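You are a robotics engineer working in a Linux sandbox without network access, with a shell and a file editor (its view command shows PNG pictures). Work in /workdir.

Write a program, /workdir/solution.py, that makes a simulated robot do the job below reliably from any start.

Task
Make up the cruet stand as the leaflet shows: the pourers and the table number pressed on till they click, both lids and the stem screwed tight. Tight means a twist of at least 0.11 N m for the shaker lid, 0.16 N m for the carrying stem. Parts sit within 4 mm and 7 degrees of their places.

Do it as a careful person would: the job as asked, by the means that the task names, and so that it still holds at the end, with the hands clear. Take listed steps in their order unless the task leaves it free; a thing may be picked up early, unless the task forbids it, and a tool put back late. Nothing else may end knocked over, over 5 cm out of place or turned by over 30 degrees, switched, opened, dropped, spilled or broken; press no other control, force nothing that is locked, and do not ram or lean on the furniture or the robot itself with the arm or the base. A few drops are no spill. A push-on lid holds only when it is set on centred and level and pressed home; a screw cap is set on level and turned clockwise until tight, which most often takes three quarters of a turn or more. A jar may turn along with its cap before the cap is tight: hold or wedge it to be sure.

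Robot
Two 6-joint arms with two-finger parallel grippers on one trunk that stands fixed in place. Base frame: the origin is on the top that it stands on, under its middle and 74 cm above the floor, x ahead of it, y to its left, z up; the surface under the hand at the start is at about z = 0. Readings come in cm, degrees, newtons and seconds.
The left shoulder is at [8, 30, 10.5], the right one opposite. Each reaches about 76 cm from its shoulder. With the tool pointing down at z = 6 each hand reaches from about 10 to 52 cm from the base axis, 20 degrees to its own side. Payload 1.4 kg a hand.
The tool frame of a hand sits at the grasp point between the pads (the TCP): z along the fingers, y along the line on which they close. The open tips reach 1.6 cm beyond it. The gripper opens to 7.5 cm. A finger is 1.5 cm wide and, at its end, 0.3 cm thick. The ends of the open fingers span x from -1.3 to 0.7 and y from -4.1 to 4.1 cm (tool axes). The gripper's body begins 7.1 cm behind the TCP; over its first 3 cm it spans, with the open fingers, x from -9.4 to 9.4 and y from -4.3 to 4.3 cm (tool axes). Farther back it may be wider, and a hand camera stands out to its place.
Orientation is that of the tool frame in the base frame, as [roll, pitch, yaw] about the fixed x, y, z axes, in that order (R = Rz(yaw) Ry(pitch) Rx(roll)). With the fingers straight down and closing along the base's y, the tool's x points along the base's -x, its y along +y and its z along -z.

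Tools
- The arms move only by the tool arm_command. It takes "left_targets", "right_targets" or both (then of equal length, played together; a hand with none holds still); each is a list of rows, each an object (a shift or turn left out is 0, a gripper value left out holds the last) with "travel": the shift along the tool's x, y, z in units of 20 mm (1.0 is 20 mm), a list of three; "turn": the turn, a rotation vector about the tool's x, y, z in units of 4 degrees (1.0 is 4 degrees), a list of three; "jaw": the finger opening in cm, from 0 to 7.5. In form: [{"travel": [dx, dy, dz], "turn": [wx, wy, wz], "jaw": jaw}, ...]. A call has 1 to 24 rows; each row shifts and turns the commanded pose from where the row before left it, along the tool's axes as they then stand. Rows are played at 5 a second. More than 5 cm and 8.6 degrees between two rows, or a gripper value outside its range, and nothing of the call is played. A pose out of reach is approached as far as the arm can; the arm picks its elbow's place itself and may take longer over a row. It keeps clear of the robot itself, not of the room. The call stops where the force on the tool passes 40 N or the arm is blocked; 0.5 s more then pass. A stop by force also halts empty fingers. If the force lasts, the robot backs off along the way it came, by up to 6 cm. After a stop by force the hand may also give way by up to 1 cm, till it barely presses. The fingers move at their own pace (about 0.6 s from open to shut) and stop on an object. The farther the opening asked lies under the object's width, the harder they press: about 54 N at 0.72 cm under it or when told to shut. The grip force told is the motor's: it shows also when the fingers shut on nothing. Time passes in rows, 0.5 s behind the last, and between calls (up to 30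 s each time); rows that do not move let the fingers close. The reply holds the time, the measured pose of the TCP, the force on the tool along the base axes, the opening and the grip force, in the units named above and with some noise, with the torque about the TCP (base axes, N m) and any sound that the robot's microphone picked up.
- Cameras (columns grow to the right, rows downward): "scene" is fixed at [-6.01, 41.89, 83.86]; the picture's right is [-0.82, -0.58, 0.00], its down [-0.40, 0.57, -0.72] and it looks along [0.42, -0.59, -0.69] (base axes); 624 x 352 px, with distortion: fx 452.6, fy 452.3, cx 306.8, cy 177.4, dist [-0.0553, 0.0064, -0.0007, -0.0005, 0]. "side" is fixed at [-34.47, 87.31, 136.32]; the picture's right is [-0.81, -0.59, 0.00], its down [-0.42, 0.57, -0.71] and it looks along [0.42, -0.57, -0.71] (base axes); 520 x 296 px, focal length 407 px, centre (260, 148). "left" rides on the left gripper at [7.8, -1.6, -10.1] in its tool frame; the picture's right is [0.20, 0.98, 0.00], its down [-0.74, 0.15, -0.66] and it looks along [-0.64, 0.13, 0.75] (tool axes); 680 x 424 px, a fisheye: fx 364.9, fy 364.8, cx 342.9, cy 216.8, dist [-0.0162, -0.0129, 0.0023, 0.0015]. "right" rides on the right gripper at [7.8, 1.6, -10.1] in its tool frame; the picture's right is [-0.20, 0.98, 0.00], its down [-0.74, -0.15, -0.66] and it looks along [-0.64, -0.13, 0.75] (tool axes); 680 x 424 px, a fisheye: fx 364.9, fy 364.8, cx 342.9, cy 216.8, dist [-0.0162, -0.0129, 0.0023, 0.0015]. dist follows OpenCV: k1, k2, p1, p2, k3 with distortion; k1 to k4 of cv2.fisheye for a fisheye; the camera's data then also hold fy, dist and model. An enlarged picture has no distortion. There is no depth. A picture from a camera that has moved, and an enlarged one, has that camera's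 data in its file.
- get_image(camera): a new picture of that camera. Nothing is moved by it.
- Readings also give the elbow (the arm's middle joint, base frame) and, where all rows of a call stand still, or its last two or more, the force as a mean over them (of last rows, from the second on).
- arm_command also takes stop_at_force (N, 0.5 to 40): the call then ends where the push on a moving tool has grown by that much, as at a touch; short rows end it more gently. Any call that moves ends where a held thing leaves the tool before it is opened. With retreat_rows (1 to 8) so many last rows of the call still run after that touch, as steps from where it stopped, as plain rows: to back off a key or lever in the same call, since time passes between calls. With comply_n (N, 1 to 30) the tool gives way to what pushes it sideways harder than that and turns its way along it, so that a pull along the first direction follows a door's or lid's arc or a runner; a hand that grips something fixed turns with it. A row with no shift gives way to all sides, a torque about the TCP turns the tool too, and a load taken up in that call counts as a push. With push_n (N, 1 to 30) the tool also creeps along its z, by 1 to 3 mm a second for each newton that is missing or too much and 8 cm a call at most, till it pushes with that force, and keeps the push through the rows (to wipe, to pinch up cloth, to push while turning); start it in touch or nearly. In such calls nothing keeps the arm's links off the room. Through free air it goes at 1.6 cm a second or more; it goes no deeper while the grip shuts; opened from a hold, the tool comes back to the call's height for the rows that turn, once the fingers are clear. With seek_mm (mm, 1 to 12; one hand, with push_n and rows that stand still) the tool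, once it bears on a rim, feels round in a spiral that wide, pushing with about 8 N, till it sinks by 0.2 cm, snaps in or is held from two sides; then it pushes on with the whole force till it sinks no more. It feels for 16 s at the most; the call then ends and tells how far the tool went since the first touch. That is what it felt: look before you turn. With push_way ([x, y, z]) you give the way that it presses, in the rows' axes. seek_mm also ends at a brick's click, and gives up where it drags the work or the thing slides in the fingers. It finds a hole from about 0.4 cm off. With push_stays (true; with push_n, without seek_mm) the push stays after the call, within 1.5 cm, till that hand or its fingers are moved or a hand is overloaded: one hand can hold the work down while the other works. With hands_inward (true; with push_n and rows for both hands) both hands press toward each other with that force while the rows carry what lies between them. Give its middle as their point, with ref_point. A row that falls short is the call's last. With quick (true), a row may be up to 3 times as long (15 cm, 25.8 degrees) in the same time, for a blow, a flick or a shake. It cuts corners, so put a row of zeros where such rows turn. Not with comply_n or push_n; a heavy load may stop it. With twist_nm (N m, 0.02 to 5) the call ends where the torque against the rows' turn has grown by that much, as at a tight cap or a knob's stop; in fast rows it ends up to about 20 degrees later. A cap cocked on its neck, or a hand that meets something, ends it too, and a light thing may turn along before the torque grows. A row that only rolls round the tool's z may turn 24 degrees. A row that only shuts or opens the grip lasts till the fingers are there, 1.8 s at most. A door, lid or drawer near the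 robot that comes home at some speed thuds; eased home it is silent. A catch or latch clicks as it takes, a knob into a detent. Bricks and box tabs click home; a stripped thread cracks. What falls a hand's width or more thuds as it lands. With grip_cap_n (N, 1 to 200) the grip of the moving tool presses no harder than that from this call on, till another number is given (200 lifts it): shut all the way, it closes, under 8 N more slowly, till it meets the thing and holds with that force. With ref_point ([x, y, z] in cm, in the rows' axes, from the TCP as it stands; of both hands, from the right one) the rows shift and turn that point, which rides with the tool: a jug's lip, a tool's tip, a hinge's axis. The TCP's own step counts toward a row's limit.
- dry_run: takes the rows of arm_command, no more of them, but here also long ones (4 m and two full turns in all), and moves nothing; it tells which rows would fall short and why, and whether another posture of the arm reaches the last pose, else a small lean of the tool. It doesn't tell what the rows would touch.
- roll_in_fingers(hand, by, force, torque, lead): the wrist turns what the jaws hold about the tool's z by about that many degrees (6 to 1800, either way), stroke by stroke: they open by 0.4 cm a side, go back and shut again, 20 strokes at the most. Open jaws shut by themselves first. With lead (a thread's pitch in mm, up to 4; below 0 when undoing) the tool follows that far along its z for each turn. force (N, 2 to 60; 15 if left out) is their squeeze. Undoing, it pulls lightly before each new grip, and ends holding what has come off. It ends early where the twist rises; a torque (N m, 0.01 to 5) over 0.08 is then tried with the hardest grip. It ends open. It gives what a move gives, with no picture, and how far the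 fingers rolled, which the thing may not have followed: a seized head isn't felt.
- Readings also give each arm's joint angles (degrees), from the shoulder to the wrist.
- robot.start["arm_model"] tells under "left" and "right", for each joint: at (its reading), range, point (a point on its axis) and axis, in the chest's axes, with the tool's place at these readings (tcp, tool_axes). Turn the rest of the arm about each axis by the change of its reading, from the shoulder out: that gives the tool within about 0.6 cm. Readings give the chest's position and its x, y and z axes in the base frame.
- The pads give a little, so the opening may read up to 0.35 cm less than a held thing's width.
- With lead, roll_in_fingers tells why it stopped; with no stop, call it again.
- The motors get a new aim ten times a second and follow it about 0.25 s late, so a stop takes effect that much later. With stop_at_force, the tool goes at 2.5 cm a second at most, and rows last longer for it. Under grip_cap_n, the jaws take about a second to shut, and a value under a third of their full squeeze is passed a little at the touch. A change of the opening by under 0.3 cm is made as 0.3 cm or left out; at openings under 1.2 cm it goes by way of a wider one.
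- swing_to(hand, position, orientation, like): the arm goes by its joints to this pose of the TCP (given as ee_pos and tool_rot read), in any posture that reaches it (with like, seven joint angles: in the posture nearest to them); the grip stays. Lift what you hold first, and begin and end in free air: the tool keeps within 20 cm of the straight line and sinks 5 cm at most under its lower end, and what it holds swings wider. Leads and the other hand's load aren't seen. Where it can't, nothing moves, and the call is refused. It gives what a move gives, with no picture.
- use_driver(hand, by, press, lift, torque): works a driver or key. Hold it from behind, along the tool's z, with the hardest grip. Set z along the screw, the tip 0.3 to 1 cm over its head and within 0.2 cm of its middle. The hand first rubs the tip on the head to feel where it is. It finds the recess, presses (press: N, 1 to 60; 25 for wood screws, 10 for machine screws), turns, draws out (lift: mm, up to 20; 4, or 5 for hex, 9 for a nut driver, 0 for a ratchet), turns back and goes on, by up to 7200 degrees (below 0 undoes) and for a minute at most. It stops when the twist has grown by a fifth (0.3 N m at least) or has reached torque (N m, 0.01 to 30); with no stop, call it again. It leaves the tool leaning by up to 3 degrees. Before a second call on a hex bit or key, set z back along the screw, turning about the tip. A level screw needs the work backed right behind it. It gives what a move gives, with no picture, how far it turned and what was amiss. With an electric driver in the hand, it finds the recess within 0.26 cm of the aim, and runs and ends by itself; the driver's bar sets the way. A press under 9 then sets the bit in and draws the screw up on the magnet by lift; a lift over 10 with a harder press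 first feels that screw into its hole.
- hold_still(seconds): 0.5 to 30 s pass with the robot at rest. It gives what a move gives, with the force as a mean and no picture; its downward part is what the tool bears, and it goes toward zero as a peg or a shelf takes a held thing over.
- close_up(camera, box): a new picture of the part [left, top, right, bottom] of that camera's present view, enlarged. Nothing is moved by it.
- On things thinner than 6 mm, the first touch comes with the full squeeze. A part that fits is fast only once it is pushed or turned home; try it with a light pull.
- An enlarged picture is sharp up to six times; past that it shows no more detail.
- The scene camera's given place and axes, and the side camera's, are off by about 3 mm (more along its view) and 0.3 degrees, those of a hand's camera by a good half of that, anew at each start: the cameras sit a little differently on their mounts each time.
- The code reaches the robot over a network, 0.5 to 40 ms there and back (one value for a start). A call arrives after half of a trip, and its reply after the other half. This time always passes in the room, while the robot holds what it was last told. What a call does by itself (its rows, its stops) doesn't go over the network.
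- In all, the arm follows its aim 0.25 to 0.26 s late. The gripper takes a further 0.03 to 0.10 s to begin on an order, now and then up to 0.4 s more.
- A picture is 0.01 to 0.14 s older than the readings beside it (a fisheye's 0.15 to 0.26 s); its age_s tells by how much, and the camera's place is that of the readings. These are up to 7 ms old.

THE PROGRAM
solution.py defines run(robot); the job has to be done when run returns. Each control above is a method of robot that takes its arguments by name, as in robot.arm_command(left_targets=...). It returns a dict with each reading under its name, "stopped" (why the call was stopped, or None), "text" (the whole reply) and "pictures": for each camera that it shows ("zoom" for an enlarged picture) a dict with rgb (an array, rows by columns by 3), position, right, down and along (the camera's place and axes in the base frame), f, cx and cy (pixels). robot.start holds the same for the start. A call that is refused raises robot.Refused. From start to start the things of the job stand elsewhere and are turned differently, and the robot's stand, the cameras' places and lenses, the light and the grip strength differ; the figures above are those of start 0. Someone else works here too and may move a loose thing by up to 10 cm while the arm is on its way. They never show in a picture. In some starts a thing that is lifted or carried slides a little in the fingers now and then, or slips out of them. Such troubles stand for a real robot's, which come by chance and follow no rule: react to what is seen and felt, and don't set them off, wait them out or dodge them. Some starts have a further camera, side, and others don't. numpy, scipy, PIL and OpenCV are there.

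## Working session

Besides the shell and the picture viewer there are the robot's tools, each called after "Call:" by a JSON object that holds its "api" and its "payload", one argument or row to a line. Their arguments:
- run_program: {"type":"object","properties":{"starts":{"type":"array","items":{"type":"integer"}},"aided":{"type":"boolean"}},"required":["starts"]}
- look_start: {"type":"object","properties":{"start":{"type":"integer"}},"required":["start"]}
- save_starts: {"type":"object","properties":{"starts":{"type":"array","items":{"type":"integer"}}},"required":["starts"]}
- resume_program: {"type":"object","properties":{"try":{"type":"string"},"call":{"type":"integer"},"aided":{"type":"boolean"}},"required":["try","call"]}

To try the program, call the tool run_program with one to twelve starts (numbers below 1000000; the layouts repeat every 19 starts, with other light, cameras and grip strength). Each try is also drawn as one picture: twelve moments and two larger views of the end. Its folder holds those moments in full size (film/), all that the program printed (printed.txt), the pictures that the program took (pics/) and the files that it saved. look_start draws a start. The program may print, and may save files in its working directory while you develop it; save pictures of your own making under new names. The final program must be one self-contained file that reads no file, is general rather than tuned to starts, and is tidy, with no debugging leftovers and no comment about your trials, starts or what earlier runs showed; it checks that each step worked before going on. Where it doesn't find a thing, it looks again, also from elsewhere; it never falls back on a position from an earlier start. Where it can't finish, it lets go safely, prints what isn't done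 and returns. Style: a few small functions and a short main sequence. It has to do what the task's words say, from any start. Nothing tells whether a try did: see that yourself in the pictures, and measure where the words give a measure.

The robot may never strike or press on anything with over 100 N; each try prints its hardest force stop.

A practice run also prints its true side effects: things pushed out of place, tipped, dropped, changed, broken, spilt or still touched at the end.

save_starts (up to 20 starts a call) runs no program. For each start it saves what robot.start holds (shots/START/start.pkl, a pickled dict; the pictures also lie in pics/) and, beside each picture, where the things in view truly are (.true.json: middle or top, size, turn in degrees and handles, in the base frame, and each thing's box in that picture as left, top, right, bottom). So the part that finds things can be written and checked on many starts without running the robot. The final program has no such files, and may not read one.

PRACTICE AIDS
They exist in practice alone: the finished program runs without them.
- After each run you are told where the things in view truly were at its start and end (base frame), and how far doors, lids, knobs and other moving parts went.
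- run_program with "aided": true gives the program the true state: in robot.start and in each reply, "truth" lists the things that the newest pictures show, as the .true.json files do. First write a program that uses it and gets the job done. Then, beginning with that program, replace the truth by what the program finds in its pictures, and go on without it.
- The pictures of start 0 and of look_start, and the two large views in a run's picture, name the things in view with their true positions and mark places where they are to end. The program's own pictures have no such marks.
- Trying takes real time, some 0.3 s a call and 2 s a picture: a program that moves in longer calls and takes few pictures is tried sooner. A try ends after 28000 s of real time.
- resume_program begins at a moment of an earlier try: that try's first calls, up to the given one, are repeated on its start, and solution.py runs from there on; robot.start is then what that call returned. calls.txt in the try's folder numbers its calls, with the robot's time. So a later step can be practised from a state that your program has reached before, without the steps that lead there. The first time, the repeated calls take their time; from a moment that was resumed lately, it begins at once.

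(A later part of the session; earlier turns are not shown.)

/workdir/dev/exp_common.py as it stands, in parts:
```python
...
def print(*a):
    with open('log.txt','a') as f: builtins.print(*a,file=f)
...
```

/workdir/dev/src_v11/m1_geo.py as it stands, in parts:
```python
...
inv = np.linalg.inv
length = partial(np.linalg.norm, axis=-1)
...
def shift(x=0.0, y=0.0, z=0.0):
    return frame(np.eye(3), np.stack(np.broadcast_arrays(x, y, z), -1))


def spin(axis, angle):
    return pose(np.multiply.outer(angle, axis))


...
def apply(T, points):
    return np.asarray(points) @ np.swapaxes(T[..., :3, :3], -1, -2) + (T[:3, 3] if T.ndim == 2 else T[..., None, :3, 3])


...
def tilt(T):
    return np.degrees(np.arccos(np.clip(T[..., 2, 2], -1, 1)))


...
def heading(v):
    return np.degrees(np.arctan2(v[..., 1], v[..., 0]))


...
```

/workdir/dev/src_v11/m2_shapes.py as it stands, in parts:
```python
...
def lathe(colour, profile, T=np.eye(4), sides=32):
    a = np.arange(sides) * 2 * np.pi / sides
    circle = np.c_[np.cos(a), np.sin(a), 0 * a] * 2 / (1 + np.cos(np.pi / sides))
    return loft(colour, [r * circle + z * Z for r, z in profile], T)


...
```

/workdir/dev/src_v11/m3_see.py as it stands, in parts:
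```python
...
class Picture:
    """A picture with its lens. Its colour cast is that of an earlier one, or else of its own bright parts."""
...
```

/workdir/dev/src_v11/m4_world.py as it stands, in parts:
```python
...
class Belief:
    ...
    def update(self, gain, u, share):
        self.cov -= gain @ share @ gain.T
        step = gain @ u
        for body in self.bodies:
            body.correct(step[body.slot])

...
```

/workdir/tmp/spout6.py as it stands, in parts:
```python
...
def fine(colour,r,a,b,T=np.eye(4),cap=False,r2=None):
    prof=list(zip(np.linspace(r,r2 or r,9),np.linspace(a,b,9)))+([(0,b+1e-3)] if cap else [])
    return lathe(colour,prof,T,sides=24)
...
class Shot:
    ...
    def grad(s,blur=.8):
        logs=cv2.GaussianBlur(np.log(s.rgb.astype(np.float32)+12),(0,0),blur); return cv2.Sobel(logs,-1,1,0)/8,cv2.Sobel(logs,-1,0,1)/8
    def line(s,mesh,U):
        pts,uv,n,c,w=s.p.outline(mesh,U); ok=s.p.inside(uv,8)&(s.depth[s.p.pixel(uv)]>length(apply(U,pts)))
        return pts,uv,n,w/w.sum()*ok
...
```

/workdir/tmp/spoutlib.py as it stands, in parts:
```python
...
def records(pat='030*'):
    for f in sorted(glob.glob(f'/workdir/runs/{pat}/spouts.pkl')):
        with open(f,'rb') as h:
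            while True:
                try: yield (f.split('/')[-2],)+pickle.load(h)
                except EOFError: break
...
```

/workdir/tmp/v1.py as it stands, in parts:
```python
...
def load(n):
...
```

```bash
cd /workdir; cat src/dbg.py src/x4.py build.sh; cat tmp/spoutlib.py tmp/spout6.py; echo ------; cat tmp/spout8.py; echo -----; cat tmp/spout11.py
```

```text
import builtins, pickle, time
np.set_printoptions(precision=2, suppress=True, linewidth=200)
class DBG:
    truth = []; n = 0; keep = True; dump = False; last = {}; t = 0; calls = 0; pics = []
    NAMES = {'stand': 'cruet stand base', 'oil': 'small oil cruet', 'vinegar': 'small vinegar cruet', 'salt': 'glazed salt shaker', 'pepper': 'glazed pepper shaker',
             'holder': 'toothpick holder', 'pourer': 'cruet pourer', 'lid': 'shaker lid', 'stem': 'carrying stem', 'number': 'table number', 'tray': 'cruet tray'}
    @staticmethod
    def log(*a):
        with open('log.txt', 'a') as f: builtins.print(f'[{DBG.calls}|{DBG.t:.0f}]', *a, file=f)
    @staticmethod
    def true(body):
        key = next((k for k in DBG.NAMES if k in body.name.split(' ')), None)
        c = [t for t in DBG.truth if key and t['name'] == DBG.NAMES[key] and 'size' in t]
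        if not c: return None
        return min(c, key=lambda t: length(apply(body.T, [0, 0, t['size'][2] / 2]) - t['centre']))
    @staticmethod
    def err(body):
        t = DBG.true(body)
        return '' if t is None else '%s tilt %.0f/%s' % (np.round(apply(body.T, [0, 0, t['size'][2] / 2]) - t['centre'], 2), tilt(body.T), t['tilt'])
    @staticmethod
    def looked(room, camera, p, bodies, found, seen, u):
        DBG.n += 1
        DBG.log('look', DBG.n, camera.name, '|u|=%.1f' % length(u), ' '.join('%s:%.2f/%d' % (b.name.replace(' ', '_') or 'f', f, s) for b, f, s in zip(bodies, found, seen) if s > 3))
        if DBG.keep:
            b, placed, others, balls = room.stage(camera, p)
            R = p.render(placed + others, balls)
            if DBG.dump: pickle.dump(({**p.__dict__, 'rgb': p.rgb.astype(np.uint8), 'tints': None}, [(x.name, T) for x, (_, T) in zip(b, placed)], [T for _, T in others], balls), open('d%03d.pkl' % DBG.n, 'wb'))
            im = (255 * (p.rgb[:, :, ::-1] / 255) ** .7).astype(np.uint8).copy()
            for m, T in placed:
                for x in p.outline(m, T, R)[1]: cv2.circle(im, tuple(np.rint(x * 16).astype(int).tolist()), 11, (255, 255, 0), -1, cv2.LINE_AA, 4)
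            cv2.imwrite('v%03d_%s.jpg' % (DBG.n, camera.name), im, [1, 88])
    @staticmethod
    def located(thing, q, T):
        b = copy(thing); b.parent, b.local = None, T
        others = [a for a, B in DBG.best if length(middle(thing.shape, B) - middle(thing.shape, T)) > 3]
        t = DBG.true(b)
        DBG.log('located', thing.name, '%.2f/%.2f' % (q, max(others + [0])), DBG.err(b) or T[:3, 3], 'axis %.0f' % heading(T[:3, 2]) if tilt(T) > 45 else 'yaw %.0f' % heading(T[:3, 0]), t and t['yaw'])
    @staticmethod
    def show(tag, arm, *parts):
        DBG.log('  ##', tag, arm.reply[arm.name+'_force'], arm.reply[arm.name+'_moment'], 'z %.2f' % arm.given[2,3], arm.jaw, *['%s %d %d |' % (t['centre'], t['yaw'], t['tilt']) for p in parts if (t := DBG.true(p))], DBG.err(parts[0]))
    @staticmethod
    def save(room, thing, views, area):
        for v in views:
            if not hasattr(v.picture, 'id'):
                v.picture.id = DBG.saved = getattr(DBG, 'saved', 0) + 1
                pickle.dump(({**v.picture.__dict__, 'rgb': v.picture.rgb.astype(np.uint8), 'tints': None, 'hues': None}, v.back, [(0 if m is PALM else 1 if m is FINGERS[1].mesh else -1, T) for m, T in v.hands], v.balls), open('p%03d.pkl' % DBG.saved, 'wb'))
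        with open('spots.pkl', 'ab') as f: pickle.dump((thing.name, [v.picture.id for v in views], area, [(t.name, t.T) for t in room.things], DBG.truth), f)
    @staticmethod
    def trouble(room, trouble):
        DBG.log('TROUBLE', trouble)
        with open('troubles.pkl', 'ab') as f: pickle.dump((DBG.calls, str(trouble), [(t.name, t.T, t.parent.name) for t in room.things], [(a.q, a.jaw) for a in room.arms], DBG.truth), f)
    @staticmethod
    def noway(room, arm, goal):
        ends = np.array([arm.q, inverse(arm.base, goal)]); g = gaps(arm, ends, arm.jaw, room.things, room.other(arm).bulk())
        names = ['table', 'foot'] + [t.name for t in room.things if t is not arm.held] + ['other', 'self']
        DBG.log('  NOWAY', arm.name, *ends.round(), [[(n, round(x, 1)) for n, x in zip(names, r.tolist()) if x < 2.5] for r in g])
        with open('noway.pkl', 'ab') as f: pickle.dump((DBG.calls, arm.name, goal, [(t.name, t.T, t.parent.name) for t in room.things], [(a.q, a.jaw, a.shy, a.held and a.held.name) for a in room.arms]), f)
    @staticmethod
    def final(room):
        things = DBG.things
        room.snap(room.scene, things['stand'].T[:3, 3] + 6 * Z, 16)
        for camera in room.cameras: room.snap(camera)
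        S = DBG.true(things['stand'])
        if S: DBG.log('FINAL', S['centre'], S['yaw'], *['\n   %s %s' % (p.name, (t := DBG.true(p)) and (apply(inv(shift(*S['centre'][:2]) @ spin(Z, S['yaw'] + 90)), t['centre']).round(1), t['yaw'] - S['yaw'], t['tilt'])) for p, _ in steps(things)])
    drops = []; room = None; script = {}
    @staticmethod
    def spout(room, part, shots, angle=None):
        stand = part.chain()[-2]
        t, S = DBG.true(part), DBG.true(stand)
        true = t and S and (t['yaw'] - S['yaw'] + 180) % 360 - 180
        data = []
        for camera, p in shots:
            b, placed, others, balls = room.stage(camera, p)
            data.append((camera.name, {**p.__dict__, 'rgb': p.rgb.astype(np.uint8), 'tints': None, 'hues': None}, inv(room.view(camera, p)), [(x.name, T) for x, (_, T) in zip(b, placed)], [T for _, T in others], balls))
        with open('spouts.pkl', 'ab') as f: pickle.dump((DBG.calls, part.name, part.T, stand.T, true, t, data), f)
        DBG.log('SPOUT', part.name, 'true', true, 'seen', angle and round(angle, 1), 'cruet', (c := DBG.true(part.parent)) and (c['centre'], c['yaw'], c['tilt']), 'stand', S and (S['centre'], S['yaw']))
        if angle is None:
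            todo = DBG.script.setdefault(part.name, [(14, -9), (-25, 6)][len(DBG.script) % 2][::-1] + ())
            DBG.script[part.name] = todo[:-1]
            return true - (todo[-1] if todo else 0)
    @staticmethod
    def inject(f, k, kw):
        for arm in DBG.room.arms if DBG.room and k == 'arm_command' else ():
            key = arm.name + '_targets'
            if arm.held and arm.held.name in DBG.drops and len(kw.get(key, ())) >= 6 and len(kw) == 1 and DBG.rng.random() < .6:
                DBG.drops.remove(arm.held.name)
                f(**{key: kw[key][:DBG.rng.integers(2, len(kw[key]))]})
                f(**{key: [dict(jaw=min(arm.jaw + .8, 7.5)), {}]})
                r = dict(f(**{key: [dict(jaw=0.)]})); r['stopped'] = 'the held thing has left the tool'
                DBG.log('DROPPED', arm.held.name, r[arm.name + '_ee_pos'], r[arm.name + '_grip_width'], r.get('heard'))
                return r
    @staticmethod
    def wrap(robot):
        class W:
            def __getattr__(s, k):
                f = getattr(robot, k)
                if not callable(f) or k == 'Refused': return f
                def g(**kw):
                    r = DBG.inject(f, k, kw) or f(**kw); DBG.calls += 1
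                    if r.get('truth'):
                        names = {t['name'] for t in r['truth']}
                        DBG.truth = r['truth'] + [t for t in DBG.truth if t['name'] not in names or (t['name'] in ('cruet tray', 'cruet pourer', 'shaker lid') and sum(u['name'] == t['name'] for u in r['truth']) < 2 and all(length(np.subtract(t['centre'], u['centre'])) > 2.5 for u in r['truth'] if u['name'] == t['name']))][:14]
                    DBG.t = r.get('time', DBG.t)
                    if k not in ('get_image', 'close_up'):
                        extra = {a: v for a, v in r.items() if not a.startswith(('left_', 'right_', 'chest')) and a not in ('text', 'truth', 'pictures', 'time') and v is not None and 'joints allow' not in a and not a.startswith(('stops so', 'stopped in'))}
                        opts = {a: v for a, v in kw.items() if not a.endswith('targets') and a != 'push_way'}
                        if extra or set(opts) - {'grip_cap_n'}:
                            h = 'left' if 'left_targets' in kw else 'right'
                            DBG.log('  call', h[0], opts, 'pos', r.get(h + '_ee_pos'), 'F', r.get(h + '_force'), 'M', r.get(h + '_moment'), extra)
                    return r
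                return g
        DBG.truth = robot.start.get('truth', [])
        return W()




_steps = steps
def steps(things):
    return itertools.islice(_steps(things), 5)
#!/bin/bash
# usage: build.sh extra.py...   (dev build)
cd /workdir/src; cat m1_geo.py dbg.py m[2-9]_*.py "$@" > ../solution.py
import sys,pickle,os,glob
for m in 'm1_geo dbg m2_shapes m3_see m4_world m5_plan m6_find m7_hands m8_task'.split(): exec(open(f'/workdir/src/{m}.py').read())
def records(pat='030*'):
    for f in sorted(glob.glob(f'/workdir/runs/{pat}/spouts.pkl')):
        with open(f,'rb') as h:
            while True:
                try: yield (f.split('/')[-2],)+pickle.load(h)
                except EOFError: break
def pic(d):
    p=Picture.__new__(Picture); p.__dict__.update(d); p.rgb=d['rgb'].astype(np.float32)
    logs=np.log(cv2.GaussianBlur(p.rgb,(0,0),1.2)+12)
    chroma=logs[...,::2]-logs[...,1:2]
    p.hues=np.argmin([length(chroma-(p.cast+h)) for h in HUES.values()],0).astype(np.int8)
    p.tints=(logs@np.where(POLARITY.any(1)[:,None],POLARITY,.33).T).astype(np.float16)
    return p
def meshes(placed):
    out=[]; k=0
    for n,T in placed:
        if n=='socket': continue
        if n: out.append((n,KINDS[n].mesh,T))
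        else: out.append(('f',None,T))
    return out
exec(open('/workdir/tmp/spoutlib.py').read())
def fine(colour,r,a,b,T=np.eye(4),cap=False,r2=None):
    prof=list(zip(np.linspace(r,r2 or r,9),np.linspace(a,b,9)))+([(0,b+1e-3)] if cap else [])
    return lathe(colour,prof,T,sides=24)
def collar(r=1.25,lo=1.45,hi=2.45,ch=.1): return lathe('black',[(0,lo),(r,lo+1e-3),(r,hi-ch),(r-ch,hi),(0,hi+1e-3)],sides=48)
class Shot:
    def __init__(s,rec,item):
        run,call,name,T,St,true,t,data=rec; cam,d,back,placed,others,balls=item
        s.run,s.call,s.cam,s.true=run,call,cam,true
        p=pic(d); s.P=back@frame(St[:3,:3],apply(T,2*Z))@spin(Z,-90)@shift(z=-2); s.sc=p.focal[0]/length(s.P[:3,3])
        fingers=[x for x in placed if not x[0]]
        ms=[(KINDS[n].mesh,U) for n,U in placed if n and n!='socket' and n!=name and 'cruet' not in n]
        for n,U in fingers:
            partner=[V for _,V in fingers if V is not U and np.abs(V[:3,:3]-U[:3,:3]).max()<.05]
            sides=[-np.sign((inv(U)@partner[0])[1,3])] if partner else [1,-1]
            ms+=[(FINGERS[int(k)].mesh,U) for k in sides]
        s.depth=p.render(ms+[(PALM,U) for U in others],balls)[0].astype(np.float16)
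        s.rgb=d['rgb']; p.rgb=p.hues=p.tints=None; s.p=p
    def grad(s,blur=.8):
        logs=cv2.GaussianBlur(np.log(s.rgb.astype(np.float32)+12),(0,0),blur); return cv2.Sobel(logs,-1,1,0)/8,cv2.Sobel(logs,-1,0,1)/8
    def line(s,mesh,U):
        pts,uv,n,c,w=s.p.outline(mesh,U); ok=s.p.inside(uv,8)&(s.depth[s.p.pixel(uv)]>length(apply(U,pts)))
        return pts,uv,n,w/w.sum()*ok
    def lock(s,C,G):
        pts,uv,n,w=s.line(C,s.P); gx,gy=G[0].mean(2),G[1].mean(2); best=np.zeros(2)
        for half,step in (.35*s.sc,1),(1.5,.25):
            side=np.arange(-half,half+.01,step); sh=best+np.array(list(itertools.product(side,side))); at=(uv+sh[:,None]).astype(np.float32)
            e=np.tanh((cv2.remap(gx,at,None,1)*n[:,0]+cv2.remap(gy,at,None,1)*n[:,1])/.2)@w; best=sh[e.argmax()]
        return best,e.max(),w.sum()
if __name__=='__main__':
    S=[Shot(r,i) for r in records() for i in r[-1] if i[0]!='scene']
    C=collar(); offs=np.arange(-.2,.201,.02); prof={}
    BEND=fine('steel',.28,.2,1.3,shift(z=4.3)@spin(Y,26)); TUBE=fine('steel',.28,3.2,4.1)
    for s in S:
        G=s.grad(); sh,q,v=s.lock(C,G); s.sh=sh
        if q<.4: print('poor',s.run,s.call,s.cam,q,v); continue
        for nm,m in ('collar',C),('tube',TUBE),('bend',BEND):
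            pts,uv,n,w=s.line(m,s.P@spin(Z,s.true)); at=(uv+sh+offs[:,None,None]*s.sc*n).astype(np.float32)
            e=length(cv2.remap(G[0],at,None,1)*n[:,:1]+cv2.remap(G[1],at,None,1)*n[:,1:])
            groups={'':w>0}
            if nm=='collar': groups={'low':pts[:,2]<1.5,'side':(pts[:,2]>1.5)&(pts[:,2]<2.3),'top':pts[:,2]>2.3}
            if nm=='bend':
                L=apply(inv(shift(z=4.3)@spin(Y,26)),pts); groups={'in near':(L[:,0]>.1)&(L[:,2]<.75),'in far':(L[:,0]>.1)&(L[:,2]>.75),'out near':(L[:,0]<-.1)&(L[:,2]<.75),'out far':(L[:,0]<-.1)&(L[:,2]>.75),'side':abs(L[:,0])<.1}
            for g,k in groups.items():
                k=k&(w>0)
                if k.any(): prof.setdefault(nm+' '+g,[]).append(e[:,k].mean(1))
    print(offs)
    for k,v in prof.items(): print('%14s'%k,len(v),(100*np.mean(v,0)).round().astype(int))
    print('shifts cm',np.percentile([length(s.sh)/s.sc for s in S],[50,90,100]))
------
__name__='x'
exec(open('/workdir/tmp/spout6.py').read())
C=collar(); B=fine('steel',.3,0,1.565,shift(z=4.08)@spin(Y,26.3),True); YAWS=np.arange(-180,180,1); out=[]
for r in records():
    row=[]
    for i in r[-1]:
        s=Shot(r,i); res={}
        for blur in .8,1.3:
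            G=s.grad(blur); sh,q,v=s.lock(C,G); sc=[]
            for y in YAWS:
                pts,uv,n,w=s.line(B,s.P@spin(Z,y)); at=(uv+sh).astype(np.float32)[None]
                a,b=cv2.remap(G[0],at,None,1)[0],cv2.remap(G[1],at,None,1)[0]
                e,f=length(a*n[:,:1]+b*n[:,1:]),length(a*n[:,1:]-b*n[:,:1])
                sc.append([np.tanh((e-f)/k)@w for k in (.03,.07,.2)]+[((e*e-f*f)/(e*e+f*f+k*k))@w for k in (.03,.07)]+[w.sum()])
            res[blur]=(q,v,np.array(sc))
        row.append((s.cam,res))
    out.append((r[0],r[1],r[5],row))
pickle.dump(out,open('/workdir/tmp/spout8.pkl','wb'))
-----
__name__='x'
exec(open('/workdir/tmp/spout6.py').read())
def collar(r,lo,hi,ch,cl):
    return lathe('black',[(0,lo),(r-cl,lo+1e-3)]+[(r,z) for z in np.linspace(lo+cl+2e-3,hi-ch,6)]+[(r-ch,hi),(0,hi+1e-3)],sides=48)
S=[Shot(r,i) for r in list(records())[::2] for i in r[-1] if i[0]!='scene']
for s in S:
    root=cv2.GaussianBlur(np.sqrt(s.rgb.mean(2,dtype=np.float32)+12),(0,0),.8); s.G=cv2.Sobel(root,-1,1,0)/8,cv2.Sobel(root,-1,0,1)/8; s.rgb=None; s.sh=np.zeros(2)
def lock(s,C,stages):
    pts,uv,n,w=s.line(C,s.P); best=s.sh
    for half,step in stages:
        side=np.arange(-half,half+.01,step); sh=best+np.array(list(itertools.product(side,side))); at=(uv+sh[:,None]).astype(np.float32)
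        e=np.tanh((cv2.remap(s.G[0],at,None,1)*n[:,0]+cv2.remap(s.G[1],at,None,1)*n[:,1])/.7)@w; best=sh[e.argmax()]
    return best,e.max()
g0=np.array([1.25,1.45,2.45,.1,.02]); steps=np.array([.015,.03,.03,.03,.02])
for s in S: s.sh=lock(s,collar(*g0),[(20,1)])[0]
def f(x):
    g=x*steps+g0; g[3:]=abs(g[3:]); C=collar(*g)
    return -np.mean([lock(s,C,[(6,1),(1,.33)])[1] for s in S])
from scipy.optimize import minimize
r=minimize(f,np.zeros(5),method='Nelder-Mead',options=dict(initial_simplex=np.r_[np.zeros((1,5)),1.5*np.eye(5)],maxfev=200,xatol=.05,fatol=1e-4))
print((r.x*steps+g0).round(3).tolist(),r.fun,f(np.zeros(5)))
g=r.x*steps+g0; g[3:]=abs(g[3:]); print(np.array([lock(s,collar(*g),[(6,1),(1,.33)])[1] for s in S]))
```

```bash
cd /workdir; cat > tmp/spout12.py <<'EOF'
__name__='x'
exec(open('/workdir/tmp/spout6.py').read())
def collar(r=1.25,lo=1.3,hi=2.51,ch=.1,cl=.1):
    return lathe('black',[(0,lo),(r-cl,lo+1e-3)]+[(r,z) for z in np.linspace(lo+cl+2e-3,hi-ch,6)]+[(r-ch,hi),(0,hi+1e-3)],sides=48)
def lock(s,C):
    root=cv2.GaussianBlur(np.sqrt(s.rgb.mean(2,dtype=np.float32)+12),(0,0),.8); G=cv2.Sobel(root,-1,1,0)/8,cv2.Sobel(root,-1,0,1)/8
    pts,uv,n,w=s.line(C,s.P); best=np.zeros(2)
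    for half,step in (.4*s.sc,1),(1,.25):
        side=np.arange(-half,half+.01,step); sh=best+np.array(list(itertools.product(side,side))); at=(uv+sh[:,None]).astype(np.float32)
        e=np.tanh((cv2.remap(G[0],at,None,1)*n[:,0]+cv2.remap(G[1],at,None,1)*n[:,1])/.7)@w; best=sh[e.argmax()]
    return best,e.max(),w.sum()
if not os.path.exists('/workdir/tmp/shots12.pkl'):
    S=[]
    for k,r in enumerate(records()):
        for i in r[-1]:
            s=Shot(r,i); s.k=k; s.part=r[2]; s.sh,s.q,s.v=lock(s,collar()); S.append({**vars(s),'p':vars(s.p)})
    pickle.dump(S,open('/workdir/tmp/shots12.pkl','wb'))
S=[]
for d in pickle.load(open('/workdir/tmp/shots12.pkl','rb')):
    s=Shot.__new__(Shot); vars(s).update(d); s.p=Picture.__new__(Picture); vars(s.p).update(d['p']); S.append(s)
EOF
cat > tmp/spout13.py <<'EOF'
exec(open('/workdir/tmp/spout12.py').read())
for cam in 'hand','scene':
    A=[s for s in S if (s.cam=='scene')==(cam=='scene')]
    print(cam,len(A),'q',np.percentile([s.q for s in A],[0,10,50,90]),'v',np.percentile([s.v for s in A],[0,10,50,90]),'shift',np.percentile([length(s.sh)/s.sc for s in A],[50,90,100]),'sc',np.percentile([s.sc for s in A],[0,10,50,90]),'dist',np.percentile([length(s.P[:3,3]) for s in A],[0,10,50,90]))
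A=[s for s in S if s.cam!='scene' and s.q>.5]
for s in A: s.G=s.grad(.8)
def sc(g,s):
    B=fine('steel',g[0],0.1,g[3],shift(z=g[1])@spin(Y,g[2]),True)
    pts,uv,n,w=s.line(B,s.P@spin(Z,s.true+g[4])); at=(uv+s.sh).astype(np.float32)[None]
    a,b=cv2.remap(s.G[0],at,None,1)[0],cv2.remap(s.G[1],at,None,1)[0]
    e,f=length(a*n[:,:1]+b*n[:,1:]),length(a*n[:,1:]-b*n[:,:1])
    return np.tanh((e-f)/.2)@w
g0=np.array([.3,4.05,26.3,1.565,0]); steps=np.array([.015,.05,1.5,.05,1.5])
from scipy.optimize import minimize
f=lambda x:-np.mean([sc(x*steps+g0,s) for s in A])
r=minimize(f,np.zeros(5),method='Nelder-Mead',options=dict(initial_simplex=np.r_[np.zeros((1,5)),1.5*np.eye(5)],maxfev=250,xatol=.05,fatol=1e-4))
print((r.x*steps+g0).round(3).tolist(),r.fun,f(np.zeros(5)))
EOF
time python3 tmp/spout13.py; nproc; free -g
```

```text
hand 130 q [0.61 0.74 0.82 0.87] v [0.81 1.   1.   1.  ] shift [0.1  0.15 0.27] sc [48.01 51.18 53.08 59.24] dist [17.91 18.48 27.58 44.23]
scene 65 q [0.   0.   0.45 0.86] v [0.   0.   0.84 1.  ] shift [0.16 0.64 0.64] sc [18.59 18.83 28.38 33.55] dist [ 92.25  93.12 111.58 175.14]
[0.295, 4.114, 26.421, 1.582, -1.78] -0.6117284269051394 -0.37071431880060673
2
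               total        used        free      shared  buff/cache   available
Mem:               3           0           2           0           1           3
Swap:              0           0           0
real	0m31.312s
user	0m28.025s
sys	0m3.430s
```

```bash
cd /workdir; cat > tmp/spout14.py <<'EOF'
exec(open('/workdir/tmp/spout12.py').read())
B=fine('steel',.295,.1,1.582,shift(z=4.114)@spin(Y,26.4),True); YAWS=np.arange(-180,180,1); out=[]
TB=inv(shift(z=4.114)@spin(Y,26.4))
for s in S:
    res={}
    lines=[s.line(B,s.P@spin(Z,y)) for y in YAWS]
    for blur in .8,1.5:
        G=s.grad(blur); sc=[]
        for pts,uv,n,w in lines:
            at=(uv+s.sh).astype(np.float32)[None]
            a,b=cv2.remap(G[0],at,None,1)[0],cv2.remap(G[1],at,None,1)[0]
            E,F=a*n[:,:1]+b*n[:,1:],a*n[:,1:]-b*n[:,:1]
            e,f=length(E),length(F)
            row=[np.tanh((e-f)/k)@w for k in (.07,.2)]+[((e*e-f*f)/(e*e+f*f+k*k))@w for k in (.07,)]
            # by side
            L=apply(TB,pts); side=(n@(n[np.argmin(L[:,2])]))>0; tip=L[:,2]>1.55
            groups=[g for g in (side&~tip,~side&~tip,tip)]
            v=np.tanh((e-f)/.1)
            m=[(v*w)[g].sum()/(w[g].sum()+1e-3) for g in groups]
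            row+= [np.mean(m)*w.sum(), min(m[:2])*w.sum(), np.prod(np.clip(m,0,1)+.1)**(1/3)*w.sum()]
            coh=[length((np.tanh(E/.1)*w[:,None])[g].sum(0))/1.73-(np.tanh(f/.1)*w)[g].sum() for g in groups]
            row+=[sum(coh)]
            sc.append(row+[w.sum()])
        res[blur]=np.array(sc)
    out.append((s.k,s.run,s.call,s.cam,s.true,s.q,length(s.P[:3,3]),res))
pickle.dump(out,open('/workdir/tmp/spout14.pkl','wb'))
EOF
time python3 tmp/spout14.py
cat > tmp/spout15.py <<'EOF'
import pickle,numpy as np,itertools
out=pickle.load(open('/workdir/tmp/spout14.pkl','rb')); YAWS=np.arange(-180,180,1)
from scipy.ndimage import gaussian_filter1d as gf
recs={}
for o in out: recs.setdefault(o[0],[]).append(o)
for blur in .8,1.5:
  for m in range(7):
    line=''
    for sel in 'near','far','scene','hands','all':
        errs=[]
        for k,os in recs.items():
            hands=sorted([o for o in os if o[3]!='scene'],key=lambda o:o[6]); sc=[o for o in os if o[3]=='scene']
            use=dict(near=hands[:1],far=hands[1:],scene=sc,hands=hands,all=os)[sel]
            use=[o for o in use if o[5]>.5]
            if not use: continue
            tot=gf(sum(o[7][blur][:,m] for o in use),1.5,mode='wrap'); errs.append((YAWS[tot.argmax()]-os[0][4]+180)%360-180)
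        e=np.array(errs); g=abs(e)>8
        line+=' %s n%d gross %d bias %.1f sd %.1f |'%(sel,len(e),g.sum(),e[~g].mean(),e[~g].std())
    print(blur,m,line)
EOF
python3 tmp/spout15.py
```

```text
0.8 0  near n65 gross 5 bias -1.7 sd 1.6 | far n65 gross 4 bias -1.5 sd 2.0 | scene n26 gross 5 bias -1.2 sd 1.8 | hands n65 gross 3 bias -1.7 sd 1.2 | all n65 gross 3 bias -1.7 sd 1.2 |
0.8 1  near n65 gross 3 bias -1.2 sd 2.4 | far n65 gross 5 bias -1.4 sd 1.8 | scene n26 gross 5 bias -1.4 sd 1.9 | hands n65 gross 1 bias -1.5 sd 1.7 | all n65 gross 1 bias -1.5 sd 1.7 |
0.8 2  near n65 gross 5 bias -1.5 sd 1.6 | far n65 gross 4 bias -1.5 sd 2.0 | scene n26 gross 5 bias -1.2 sd 1.9 | hands n65 gross 3 bias -1.7 sd 1.2 | all n65 gross 3 bias -1.7 sd 1.1 |
0.8 3  near n65 gross 5 bias -1.6 sd 1.6 | far n65 gross 5 bias -1.6 sd 2.0 | scene n26 gross 6 bias -1.1 sd 1.8 | hands n65 gross 4 bias -1.8 sd 1.2 | all n65 gross 4 bias -1.7 sd 1.1 |
0.8 4  near n65 gross 16 bias -1.0 sd 2.6 | far n65 gross 28 bias -1.2 sd 2.6 | scene n26 gross 16 bias -1.7 sd 2.8 | hands n65 gross 8 bias -1.4 sd 2.1 | all n65 gross 8 bias -1.4 sd 2.1 |
0.8 5  near n65 gross 5 bias -1.7 sd 1.7 | far n65 gross 4 bias -1.5 sd 2.0 | scene n26 gross 5 bias -1.2 sd 1.6 | hands n65 gross 4 bias -1.8 sd 1.2 | all n65 gross 4 bias -1.7 sd 1.1 |
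0.8 6  near n65 gross 7 bias -1.5 sd 1.9 | far n65 gross 4 bias -1.6 sd 2.2 | scene n26 gross 5 bias -1.2 sd 2.3 | hands n65 gross 2 bias -1.7 sd 1.6 | all n65 gross 2 bias -1.8 sd 1.5 |
1.5 0  near n65 gross 6 bias -1.8 sd 1.5 | far n65 gross 6 bias -1.8 sd 2.0 | scene n26 gross 5 bias -0.5 sd 2.0 | hands n65 gross 2 bias -1.9 sd 1.6 | all n65 gross 2 bias -1.7 sd 1.5 |
1.5 1  near n65 gross 6 bias -1.8 sd 1.4 | far n65 gross 4 bias -1.8 sd 1.9 | scene n26 gross 5 bias -0.9 sd 2.6 | hands n65 gross 1 bias -1.8 sd 1.4 | all n65 gross 1 bias -1.8 sd 1.4 |
1.5 2  near n65 gross 6 bias -1.7 sd 1.4 | far n65 gross 4 bias -1.8 sd 2.0 | scene n26 gross 5 bias -0.8 sd 2.3 | hands n65 gross 1 bias -1.9 sd 1.4 | all n65 gross 1 bias -1.8 sd 1.4 |
1.5 3  near n65 gross 6 bias -1.8 sd 1.4 | far n65 gross 5 bias -1.8 sd 2.1 | scene n26 gross 5 bias -0.7 sd 2.0 | hands n65 gross 2 bias -1.9 sd 1.4 | all n65 gross 2 bias -1.7 sd 1.4 |
1.5 4  near n65 gross 15 bias -1.3 sd 3.1 | far n65 gross 27 bias -1.8 sd 2.8 | scene n26 gross 13 bias 0.8 sd 3.1 | hands n65 gross 5 bias -1.9 sd 2.6 | all n65 gross 5 bias -1.7 sd 2.6 |
1.5 5  near n65 gross 7 bias -1.8 sd 1.5 | far n65 gross 6 bias -1.8 sd 2.2 | scene n26 gross 5 bias -0.6 sd 1.9 | hands n65 gross 3 bias -1.9 sd 1.4 | all n65 gross 3 bias -1.8 sd 1.4 |
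1.5 6  near n65 gross 7 bias -1.4 sd 1.7 | far n65 gross 3 bias -1.9 sd 2.3 | scene n26 gross 5 bias -1.0 sd 2.1 | hands n65 gross 1 bias -1.9 sd 1.6 | all n65 gross 1 bias -1.8 sd 1.5 |
real	0m29.367s
user	0m28.566s
sys	0m0.695s
```

```bash
cd /workdir; cat > tmp/spout16.py <<'EOF'
exec(open('/workdir/tmp/spoutlib.py').read())
out=pickle.load(open('/workdir/tmp/spout14.pkl','rb')); YAWS=np.arange(-180,180,1)
from scipy.ndimage import gaussian_filter1d as gf
recs={}
for o in out: recs.setdefault(o[0],[]).append(o)
for k,r in enumerate(records()):
    run,call,name,T,St,true,t,data=r; os_=recs[k]
    txt=''
    for o in os_:
        c=gf(o[7][1.5][:,1],1.5,mode='wrap'); e=(YAWS[c.argmax()]-true+180)%360-180
        txt+=' | %s d%3.0f q%.2f e%4d s%.2f/%.2f'%(o[3][0],o[6],o[5],e,c.max(),c[(true+180-2)%360])
    tot=gf(sum(o[7][1.5][:,1] for o in os_ if o[5]>.5),1.5,mode='wrap'); y=YAWS[tot.argmax()]; far=abs((YAWS-y+180)%360-180)>12
    print(run[-3:],call,name[0],'true %4d'%true,'Syaw',t['yaw']-true,'%.1f'%(heading(St[:3,0])-90),'tilt',t['tilt'],'%.1f'%tilt(St),txt,'|| %3d %.2f %.2f'%((y-true+180)%360-180,tot.max(),tot[far].max()))
EOF
python3 tmp/spout16.py
```

```text
Traceback (most recent call last):
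  File "/workdir/tmp/spout16.py", line 11, in <module>
    txt+=' | %s d%3.0f q%.2f e%4d s%.2f/%.2f'%(o[3][0],o[6],o[5],e,c.max(),c[(true+180-2)%360])
                                                                           ~^^^^^^^^^^^^^^^^^^
IndexError: only integers, slices (`:`), ellipsis (`...`), numpy.newaxis (`None`) and integer or boolean arrays are valid indices
```

```bash
cd /workdir; sed -i 's/c\[(true+180-2)%360\]/c[int(true+180-2)%360]/' tmp/spout16.py; python3 tmp/spout16.py
```

```text
172 339 f true  -57 Syaw -90.0 -89.8 tilt 0 0.7  | l d 43 q0.87 e   2 s0.72/0.71 | r d 20 q0.88 e  -2 s0.70/0.70 | s d 92 q0.26 e  25 s0.21/0.12 ||  -2 1.42 0.77
172 353 f true   14 Syaw -90.0 -89.8 tilt 0 0.7  | l d 43 q0.84 e   0 s0.57/0.56 | r d 19 q0.72 e  -3 s0.50/0.49 | s d 92 q0.23 e  79 s0.33/0.15 ||  -2 1.05 0.36
172 369 f true   -8 Syaw -90.0 -89.8 tilt 0 0.7  | l d 43 q0.85 e  -2 s0.69/0.69 | r d 19 q0.89 e  -3 s0.78/0.78 | s d 92 q0.26 e  18 s0.23/0.03 ||  -2 1.46 0.63
172 383 f true   -3 Syaw -90.0 -89.8 tilt 0 0.7  | l d 43 q0.83 e  -2 s0.59/0.59 | r d 19 q0.82 e  -2 s0.59/0.59 | s d 92 q0.25 e  24 s0.22/0.03 ||  -2 1.18 0.46
172 397 f true   -1 Syaw -90.0 -89.8 tilt 0 0.7  | l d 43 q0.84 e  -2 s0.59/0.59 | r d 19 q0.83 e  -2 s0.56/0.56 | s d 92 q0.26 e  24 s0.23/0.04 ||  -2 1.15 0.44
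172 462 s true    0 Syaw -90.0 -89.9 tilt 0 0.7  | l d 53 q0.79 e  -1 s0.49/0.49 | r d 20 q0.86 e  -1 s0.82/0.82 | s d101 q0.81 e  -3 s0.54/0.54 ||  -2 1.84 0.94
172 478 s true  -25 Syaw -90.0 -89.8 tilt 0 0.7  | l d 53 q0.78 e  -2 s0.52/0.52 | r d 19 q0.86 e   0 s0.78/0.77 | s d101 q0.81 e  -4 s0.56/0.55 ||  -2 1.83 1.00
172 494 s true    5 Syaw -90.0 -89.8 tilt 0 0.7  | l d 53 q0.79 e  -1 s0.50/0.50 | r d 19 q0.86 e  -2 s0.79/0.79 | s d101 q0.80 e  -4 s0.51/0.50 ||  -2 1.79 0.95
172 508 s true   -1 Syaw -90.0 -89.8 tilt 0 0.7  | l d 53 q0.79 e  -1 s0.52/0.51 | r d 19 q0.87 e   0 s0.78/0.77 | s d101 q0.81 e  -1 s0.54/0.54 ||  -1 1.83 0.99
174 368 f true  -32 Syaw -89.0 -90.6 tilt 0 0.3  | l d 20 q0.75 e  -2 s0.73/0.73 | r d 36 q0.82 e  -2 s0.30/0.30 | s d170 q0.54 e-174 s0.08/-0.03 ||  -2 1.01 0.55
174 384 f true   13 Syaw -89.0 -90.6 tilt 0 0.3  | l d 19 q0.78 e -40 s0.52/0.46 | r d 36 q0.84 e   0 s0.23/0.22 | s d170 q0.56 e 144 s0.12/-0.00 ||   2 0.72 0.59
174 400 f true   -7 Syaw -89.0 -90.7 tilt 0 0.3  | l d 18 q0.87 e -39 s0.51/0.50 | r d 36 q0.84 e   0 s0.42/0.40 | s d170 q0.00 e-173 s0.00/0.00 ||   0 0.92 0.58
174 414 f true   -1 Syaw -89.0 -90.7 tilt 0 0.3  | l d 19 q0.79 e  -1 s0.51/0.51 | r d 36 q0.84 e   0 s0.38/0.36 | s d170 q0.45 e 107 s0.07/-0.00 ||   0 0.89 0.60
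174 477 s true  155 Syaw -89.0 -90.8 tilt 0 0.4  | l d 44 q0.77 e   1 s0.66/0.64 | r d 19 q0.67 e   1 s0.39/0.33 | s d175 q0.00 e 109 s0.07/0.00 ||   1 1.05 0.62
174 501 s true  -22 Syaw -89.0 -90.8 tilt 0 0.4  | l d 44 q0.77 e  -2 s0.26/0.26 | r d 19 q0.73 e -15 s0.46/0.34 | s d175 q0.00 e  54 s0.00/-0.01 ||  -6 0.65 0.52
174 515 s true    4 Syaw -89.0 -90.8 tilt 0 0.4  | l d 44 q0.77 e  -2 s0.46/0.46 | r d 18 q0.61 e  -3 s0.39/0.38 | s d175 q0.00 e -55 s0.06/-0.02 ||  -3 0.84 0.32
174 531 s true    1 Syaw -89.0 -90.8 tilt 0 0.4  | l d 44 q0.75 e  -3 s0.46/0.46 | r d 18 q0.63 e  -2 s0.48/0.48 | s d175 q0.00 e -52 s0.10/-0.01 ||  -2 0.94 0.37
180 290 f true  -42 Syaw -91.0 -91.4 tilt 0 0.7  | l d 43 q0.80 e  -5 s0.69/0.68 | r d 20 q0.88 e  -2 s0.42/0.42 | s d104 q0.00 e-138 s0.00/0.00 ||  -2 1.09 0.65
180 304 f true   13 Syaw -91.0 -91.4 tilt 0 0.7  | l d 43 q0.79 e  -2 s0.60/0.60 | r d 19 q0.88 e  -1 s0.46/0.45 | s d104 q0.00 e 167 s0.00/0.00 ||  -1 1.05 0.38
180 318 f true   -8 Syaw -91.0 -91.4 tilt 0 0.7  | l d 43 q0.79 e  -3 s0.64/0.64 | r d 19 q0.81 e  -2 s0.83/0.83 | s d104 q0.00 e-172 s0.00/0.00 ||  -2 1.47 0.66
180 332 f true   -1 Syaw -91.0 -91.4 tilt 0 0.7  | l d 43 q0.80 e  -3 s0.63/0.62 | r d 19 q0.87 e  -1 s0.57/0.56 | s d104 q0.00 e-179 s0.00/0.00 ||  -2 1.18 0.51
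180 481 s true  -65 Syaw -91.0 -91.3 tilt 0 0.7  | l d 43 q0.77 e   3 s0.54/0.52 | r d 20 q0.83 e  -1 s0.80/0.79 | s d112 q0.00 e-115 s0.00/0.00 ||  -1 1.33 0.69
180 495 s true  -25 Syaw -91.0 -91.3 tilt 0 0.7  | l d 43 q0.76 e  -2 s0.55/0.55 | r d 19 q0.84 e  -2 s0.88/0.88 | s d112 q0.00 e-155 s0.00/0.00 ||  -2 1.42 0.63
180 511 s true    4 Syaw -91.0 -91.3 tilt 0 0.7  | l d 43 q0.78 e  -3 s0.38/0.38 | r d 19 q0.86 e  -2 s0.79/0.79 | s d112 q0.00 e 176 s0.00/0.00 ||  -2 1.17 0.70
180 525 s true    1 Syaw -91.0 -91.3 tilt 0 0.7  | l d 43 q0.74 e  -3 s0.42/0.41 | r d 19 q0.84 e  -2 s0.73/0.73 | s d112 q0.00 e 179 s0.00/0.00 ||  -3 1.15 0.68
183 362 f true  -31 Syaw -90.0 -90.4 tilt 0 0.4  | l d 43 q0.82 e  -3 s0.56/0.56 | r d 20 q0.82 e  -2 s0.61/0.61 | s d141 q0.49 e   6 s0.11/0.09 ||  -2 1.17 0.48
183 378 f true   13 Syaw -90.0 -90.5 tilt 0 0.4  | l d 43 q0.81 e   0 s0.52/0.51 | r d 19 q0.83 e  -3 s0.54/0.53 | s d141 q0.49 e -87 s0.12/0.02 ||  -2 1.04 0.38
183 392 f true   -9 Syaw -90.0 -90.5 tilt 0 0.4  | l d 43 q0.83 e  -1 s0.41/0.40 | r d 19 q0.86 e   0 s0.79/0.77 | s d141 q0.48 e -89 s0.06/0.04 ||   0 1.20 0.58
183 406 f true   -1 Syaw -90.0 -90.5 tilt 0 0.4  | l d 43 q0.82 e  -3 s0.51/0.51 | r d 19 q0.80 e  -3 s0.62/0.61 | s d141 q0.48 e -31 s0.06/0.02 ||  -3 1.13 0.38
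183 464 s true  -88 Syaw -90.0 -90.6 tilt 0 0.4  | l d 52 q0.82 e   2 s0.41/0.39 | r d 20 q0.80 e  -2 s0.64/0.64 | s d148 q0.86 e  -2 s0.57/0.57 ||  -1 1.59 1.03
183 480 s true  -26 Syaw -90.0 -90.7 tilt 0 0.4  | l d 52 q0.80 e  -4 s0.54/0.53 | r d 19 q0.84 e  -2 s0.87/0.87 | s d148 q0.86 e 108 s0.30/0.05 ||  -3 1.44 0.73
183 496 s true    4 Syaw -90.0 -90.6 tilt 0 0.4  | l d 52 q0.80 e  -1 s0.53/0.53 | r d 19 q0.84 e  -2 s0.80/0.80 | s d148 q0.85 e  87 s0.27/0.19 ||  -1 1.52 0.95
183 510 s true   -1 Syaw -90.0 -90.6 tilt 0 0.4  | l d 52 q0.80 e   0 s0.51/0.49 | r d 19 q0.84 e   0 s0.78/0.76 | s d148 q0.86 e  94 s0.34/0.18 ||   0 1.47 0.92
185 348 f true  -13 Syaw -90.0 -88.6 tilt 0 1.0  | l d 19 q0.84 e  -5 s0.76/0.75 | r d 35 q0.68 e  -6 s0.22/0.14 | s d170 q0.01 e-167 s0.00/0.00 ||  -6 0.98 0.73
185 362 f true   13 Syaw -90.0 -88.6 tilt 0 1.0  | l d 18 q0.83 e   3 s0.68/0.66 | r d 35 q0.67 e  -5 s0.50/0.45 | s d170 q0.01 e 167 s0.00/0.00 ||  -4 1.14 0.81
185 378 f true   -9 Syaw -90.0 -88.6 tilt 0 1.0  | l d 18 q0.92 e -45 s0.30/0.22 | r d 35 q0.68 e  -4 s0.35/0.32 | s d170 q0.00 e-171 s0.00/0.00 ||  -3 0.55 0.40
185 396 f true   -1 Syaw -90.0 -88.6 tilt 0 1.0  | l d 18 q0.84 e  -2 s0.64/0.64 | r d 35 q0.66 e  -5 s0.41/0.36 | s d170 q0.01 e-179 s0.00/0.00 ||  -4 1.04 0.77
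185 461 s true   37 Syaw -90.0 -88.7 tilt 0 0.9  | l d 43 q0.81 e  -1 s0.43/0.43 | r d 19 q0.83 e  -3 s0.66/0.66 | s d177 q0.00 e 143 s0.00/0.00 ||  -2 1.09 0.71
185 475 s true  -23 Syaw -90.0 -88.7 tilt 0 0.9  | l d 43 q0.81 e -75 s0.10/0.07 | r d 18 q0.76 e  -3 s0.53/0.53 | s d177 q0.00 e-157 s0.00/0.00 ||  -3 0.60 0.47
185 489 s true    4 Syaw -90.0 -88.7 tilt 0 0.9  | l d 43 q0.82 e  -2 s0.42/0.42 | r d 18 q0.81 e  -3 s0.77/0.77 | s d177 q0.00 e 176 s0.00/0.00 ||  -3 1.19 0.47
185 505 s true    1 Syaw -90.0 -88.7 tilt 0 0.9  | l d 43 q0.82 e  -2 s0.43/0.43 | r d 18 q0.81 e  -3 s0.70/0.70 | s d177 q0.00 e 179 s0.00/0.00 ||  -3 1.13 0.41
186 304 f true  -25 Syaw -90.0 -89.4 tilt 0 0.5  | l d 43 q0.89 e  -2 s0.58/0.58 | r d 20 q0.85 e  -2 s0.56/0.56 | s d 93 q0.87 e   2 s0.64/0.60 ||  -1 1.76 0.79
186 318 f true   14 Syaw -90.0 -89.4 tilt 0 0.5  | l d 43 q0.87 e  -1 s0.59/0.59 | r d 19 q0.84 e  -2 s0.51/0.51 | s d 93 q0.87 e   5 s0.39/0.33 ||  -1 1.45 0.73
186 332 f true   -8 Syaw -90.0 -89.4 tilt 0 0.5  | l d 43 q0.86 e  -2 s0.63/0.63 | r d 19 q0.87 e   0 s0.73/0.72 | s d 93 q0.87 e   2 s0.46/0.42 ||  -1 1.78 0.93
186 346 f true   -1 Syaw -90.0 -89.4 tilt 0 0.5  | l d 43 q0.87 e  -2 s0.59/0.59 | r d 19 q0.83 e  -1 s0.61/0.60 | s d 93 q0.87 e   4 s0.33/0.26 ||  -1 1.47 0.55
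186 398 s true  -50 Syaw -90.0 -89.5 tilt 0 0.6  | l d 43 q0.80 e   1 s0.53/0.52 | r d 20 q0.84 e  -1 s0.77/0.77 | s d 96 q0.80 e   0 s0.78/0.74 ||  -1 2.07 0.88
186 412 s true  -26 Syaw -90.0 -89.5 tilt 0 0.6  | l d 43 q0.82 e  -2 s0.43/0.43 | r d 19 q0.85 e  -2 s0.80/0.80 | s d 95 q0.79 e   0 s0.65/0.64 ||  -1 1.87 0.85
186 426 s true    5 Syaw -90.0 -89.5 tilt 0 0.6  | l d 43 q0.80 e  -3 s0.31/0.31 | r d 19 q0.84 e  -3 s0.77/0.77 | s d 95 q0.79 e   1 s0.36/0.35 ||  -2 1.44 0.96
186 442 s true    0 Syaw -90.0 -89.6 tilt 0 0.6  | l d 43 q0.78 e-117 s0.24/0.22 | r d 19 q0.85 e  -3 s0.76/0.76 | s d 95 q0.78 e   2 s0.30/0.28 ||  -3 1.26 0.81
187 381 f true  -33 Syaw -90.0 -90.0 tilt 0 0.7  | l d 19 q0.78 e  -1 s0.77/0.77 | r d 44 q0.89 e  -2 s0.53/0.53 | s d132 q0.00 e-147 s0.00/0.00 ||  -2 1.29 0.49
187 397 f true   14 Syaw -90.0 -90.1 tilt 0 0.7  | l d 19 q0.81 e  10 s0.60/0.53 | r d 44 q0.90 e -17 s0.11/0.07 | s d132 q0.00 e 166 s0.00/0.00 ||  10 0.68 0.62
187 413 f true   -9 Syaw -90.0 -90.0 tilt 0 0.7  | l d 18 q0.92 e -21 s0.51/0.44 | r d 44 q0.88 e   0 s0.19/0.19 | s d132 q0.00 e-171 s0.00/0.00 ||   1 0.65 0.58
187 429 f true   -1 Syaw -90.0 -90.0 tilt 0 0.7  | l d 18 q0.79 e  -4 s0.66/0.65 | r d 44 q0.89 e  55 s0.18/0.16 | s d132 q0.00 e-179 s0.00/0.00 ||  -3 0.82 0.69
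187 489 s true  -83 Syaw -90.0 -90.2 tilt 0 0.7  | l d 44 q0.84 e   3 s0.48/0.43 | r d 19 q0.70 e  -3 s0.55/0.54 | s d138 q0.46 e   1 s0.78/0.78 ||   0 0.98 0.59
187 505 s true  -25 Syaw -90.0 -90.2 tilt 0 0.7  | l d 44 q0.83 e  -5 s0.59/0.57 | r d 18 q0.71 e  -1 s0.43/0.41 | s d138 q0.46 e -11 s0.55/0.50 ||  -2 0.98 0.55
187 521 s true    5 Syaw -90.0 -90.2 tilt 0 0.7  | l d 44 q0.83 e  -3 s0.46/0.45 | r d 18 q0.67 e  -3 s0.51/0.50 | s d138 q0.45 e  -1 s0.63/0.63 ||  -3 0.97 0.43
187 537 s true    0 Syaw -90.0 -90.2 tilt 0 0.7  | l d 44 q0.82 e  -4 s0.48/0.45 | r d 18 q0.68 e  -3 s0.69/0.69 | s d138 q0.44 e   0 s0.65/0.64 ||  -3 1.15 0.49
189 268 f true  -36 Syaw -89.0 -90.2 tilt 0 0.4  | l d 43 q0.83 e  -3 s0.46/0.46 | r d 20 q0.85 e  -2 s0.31/0.31 | s d102 q0.70 e  -2 s0.90/0.90 ||  -2 1.67 1.07
189 282 f true   14 Syaw -89.0 -90.2 tilt 0 0.4  | l d 43 q0.83 e   0 s0.49/0.47 | r d 19 q0.84 e  -5 s0.40/0.33 | s d102 q0.69 e  -2 s0.78/0.78 ||  -3 1.59 0.73
189 296 f true   -8 Syaw -89.0 -90.2 tilt 0 0.4  | l d 43 q0.84 e  -3 s0.42/0.42 | r d 19 q0.77 e  -2 s0.75/0.75 | s d102 q0.71 e  -2 s0.85/0.85 ||  -2 2.02 1.02
189 314 f true   -2 Syaw -89.0 -90.2 tilt 0 0.4  | l d 43 q0.84 e  -3 s0.39/0.38 | r d 19 q0.81 e  -1 s0.51/0.50 | s d102 q0.69 e  -1 s0.85/0.85 ||  -1 1.73 0.85
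189 359 s true  -47 Syaw -89.0 -90.5 tilt 0 0.4  | l d 52 q0.82 e  -4 s0.55/0.54 | r d 20 q0.85 e   1 s0.50/0.43 | s d110 q0.77 e  -4 s0.52/0.50 ||  -1 1.50 0.85
189 373 s true  -26 Syaw -89.0 -90.4 tilt 0 0.4  | l d 52 q0.82 e  -3 s0.52/0.52 | r d 19 q0.83 e   0 s0.65/0.57 | s d110 q0.76 e  -3 s0.55/0.55 ||   0 1.68 0.82
189 387 s true    6 Syaw -89.0 -90.4 tilt 0 0.4  | l d 52 q0.82 e   0 s0.48/0.47 | r d 19 q0.83 e  -1 s0.46/0.46 | s d110 q0.76 e  -3 s0.42/0.42 ||  -1 1.35 0.61
189 401 s true    0 Syaw -89.0 -90.4 tilt 0 0.4  | l d 52 q0.82 e  -1 s0.47/0.47 | r d 19 q0.83 e  -1 s0.48/0.48 | s d110 q0.76 e  -3 s0.42/0.42 ||  -1 1.36 0.59
```

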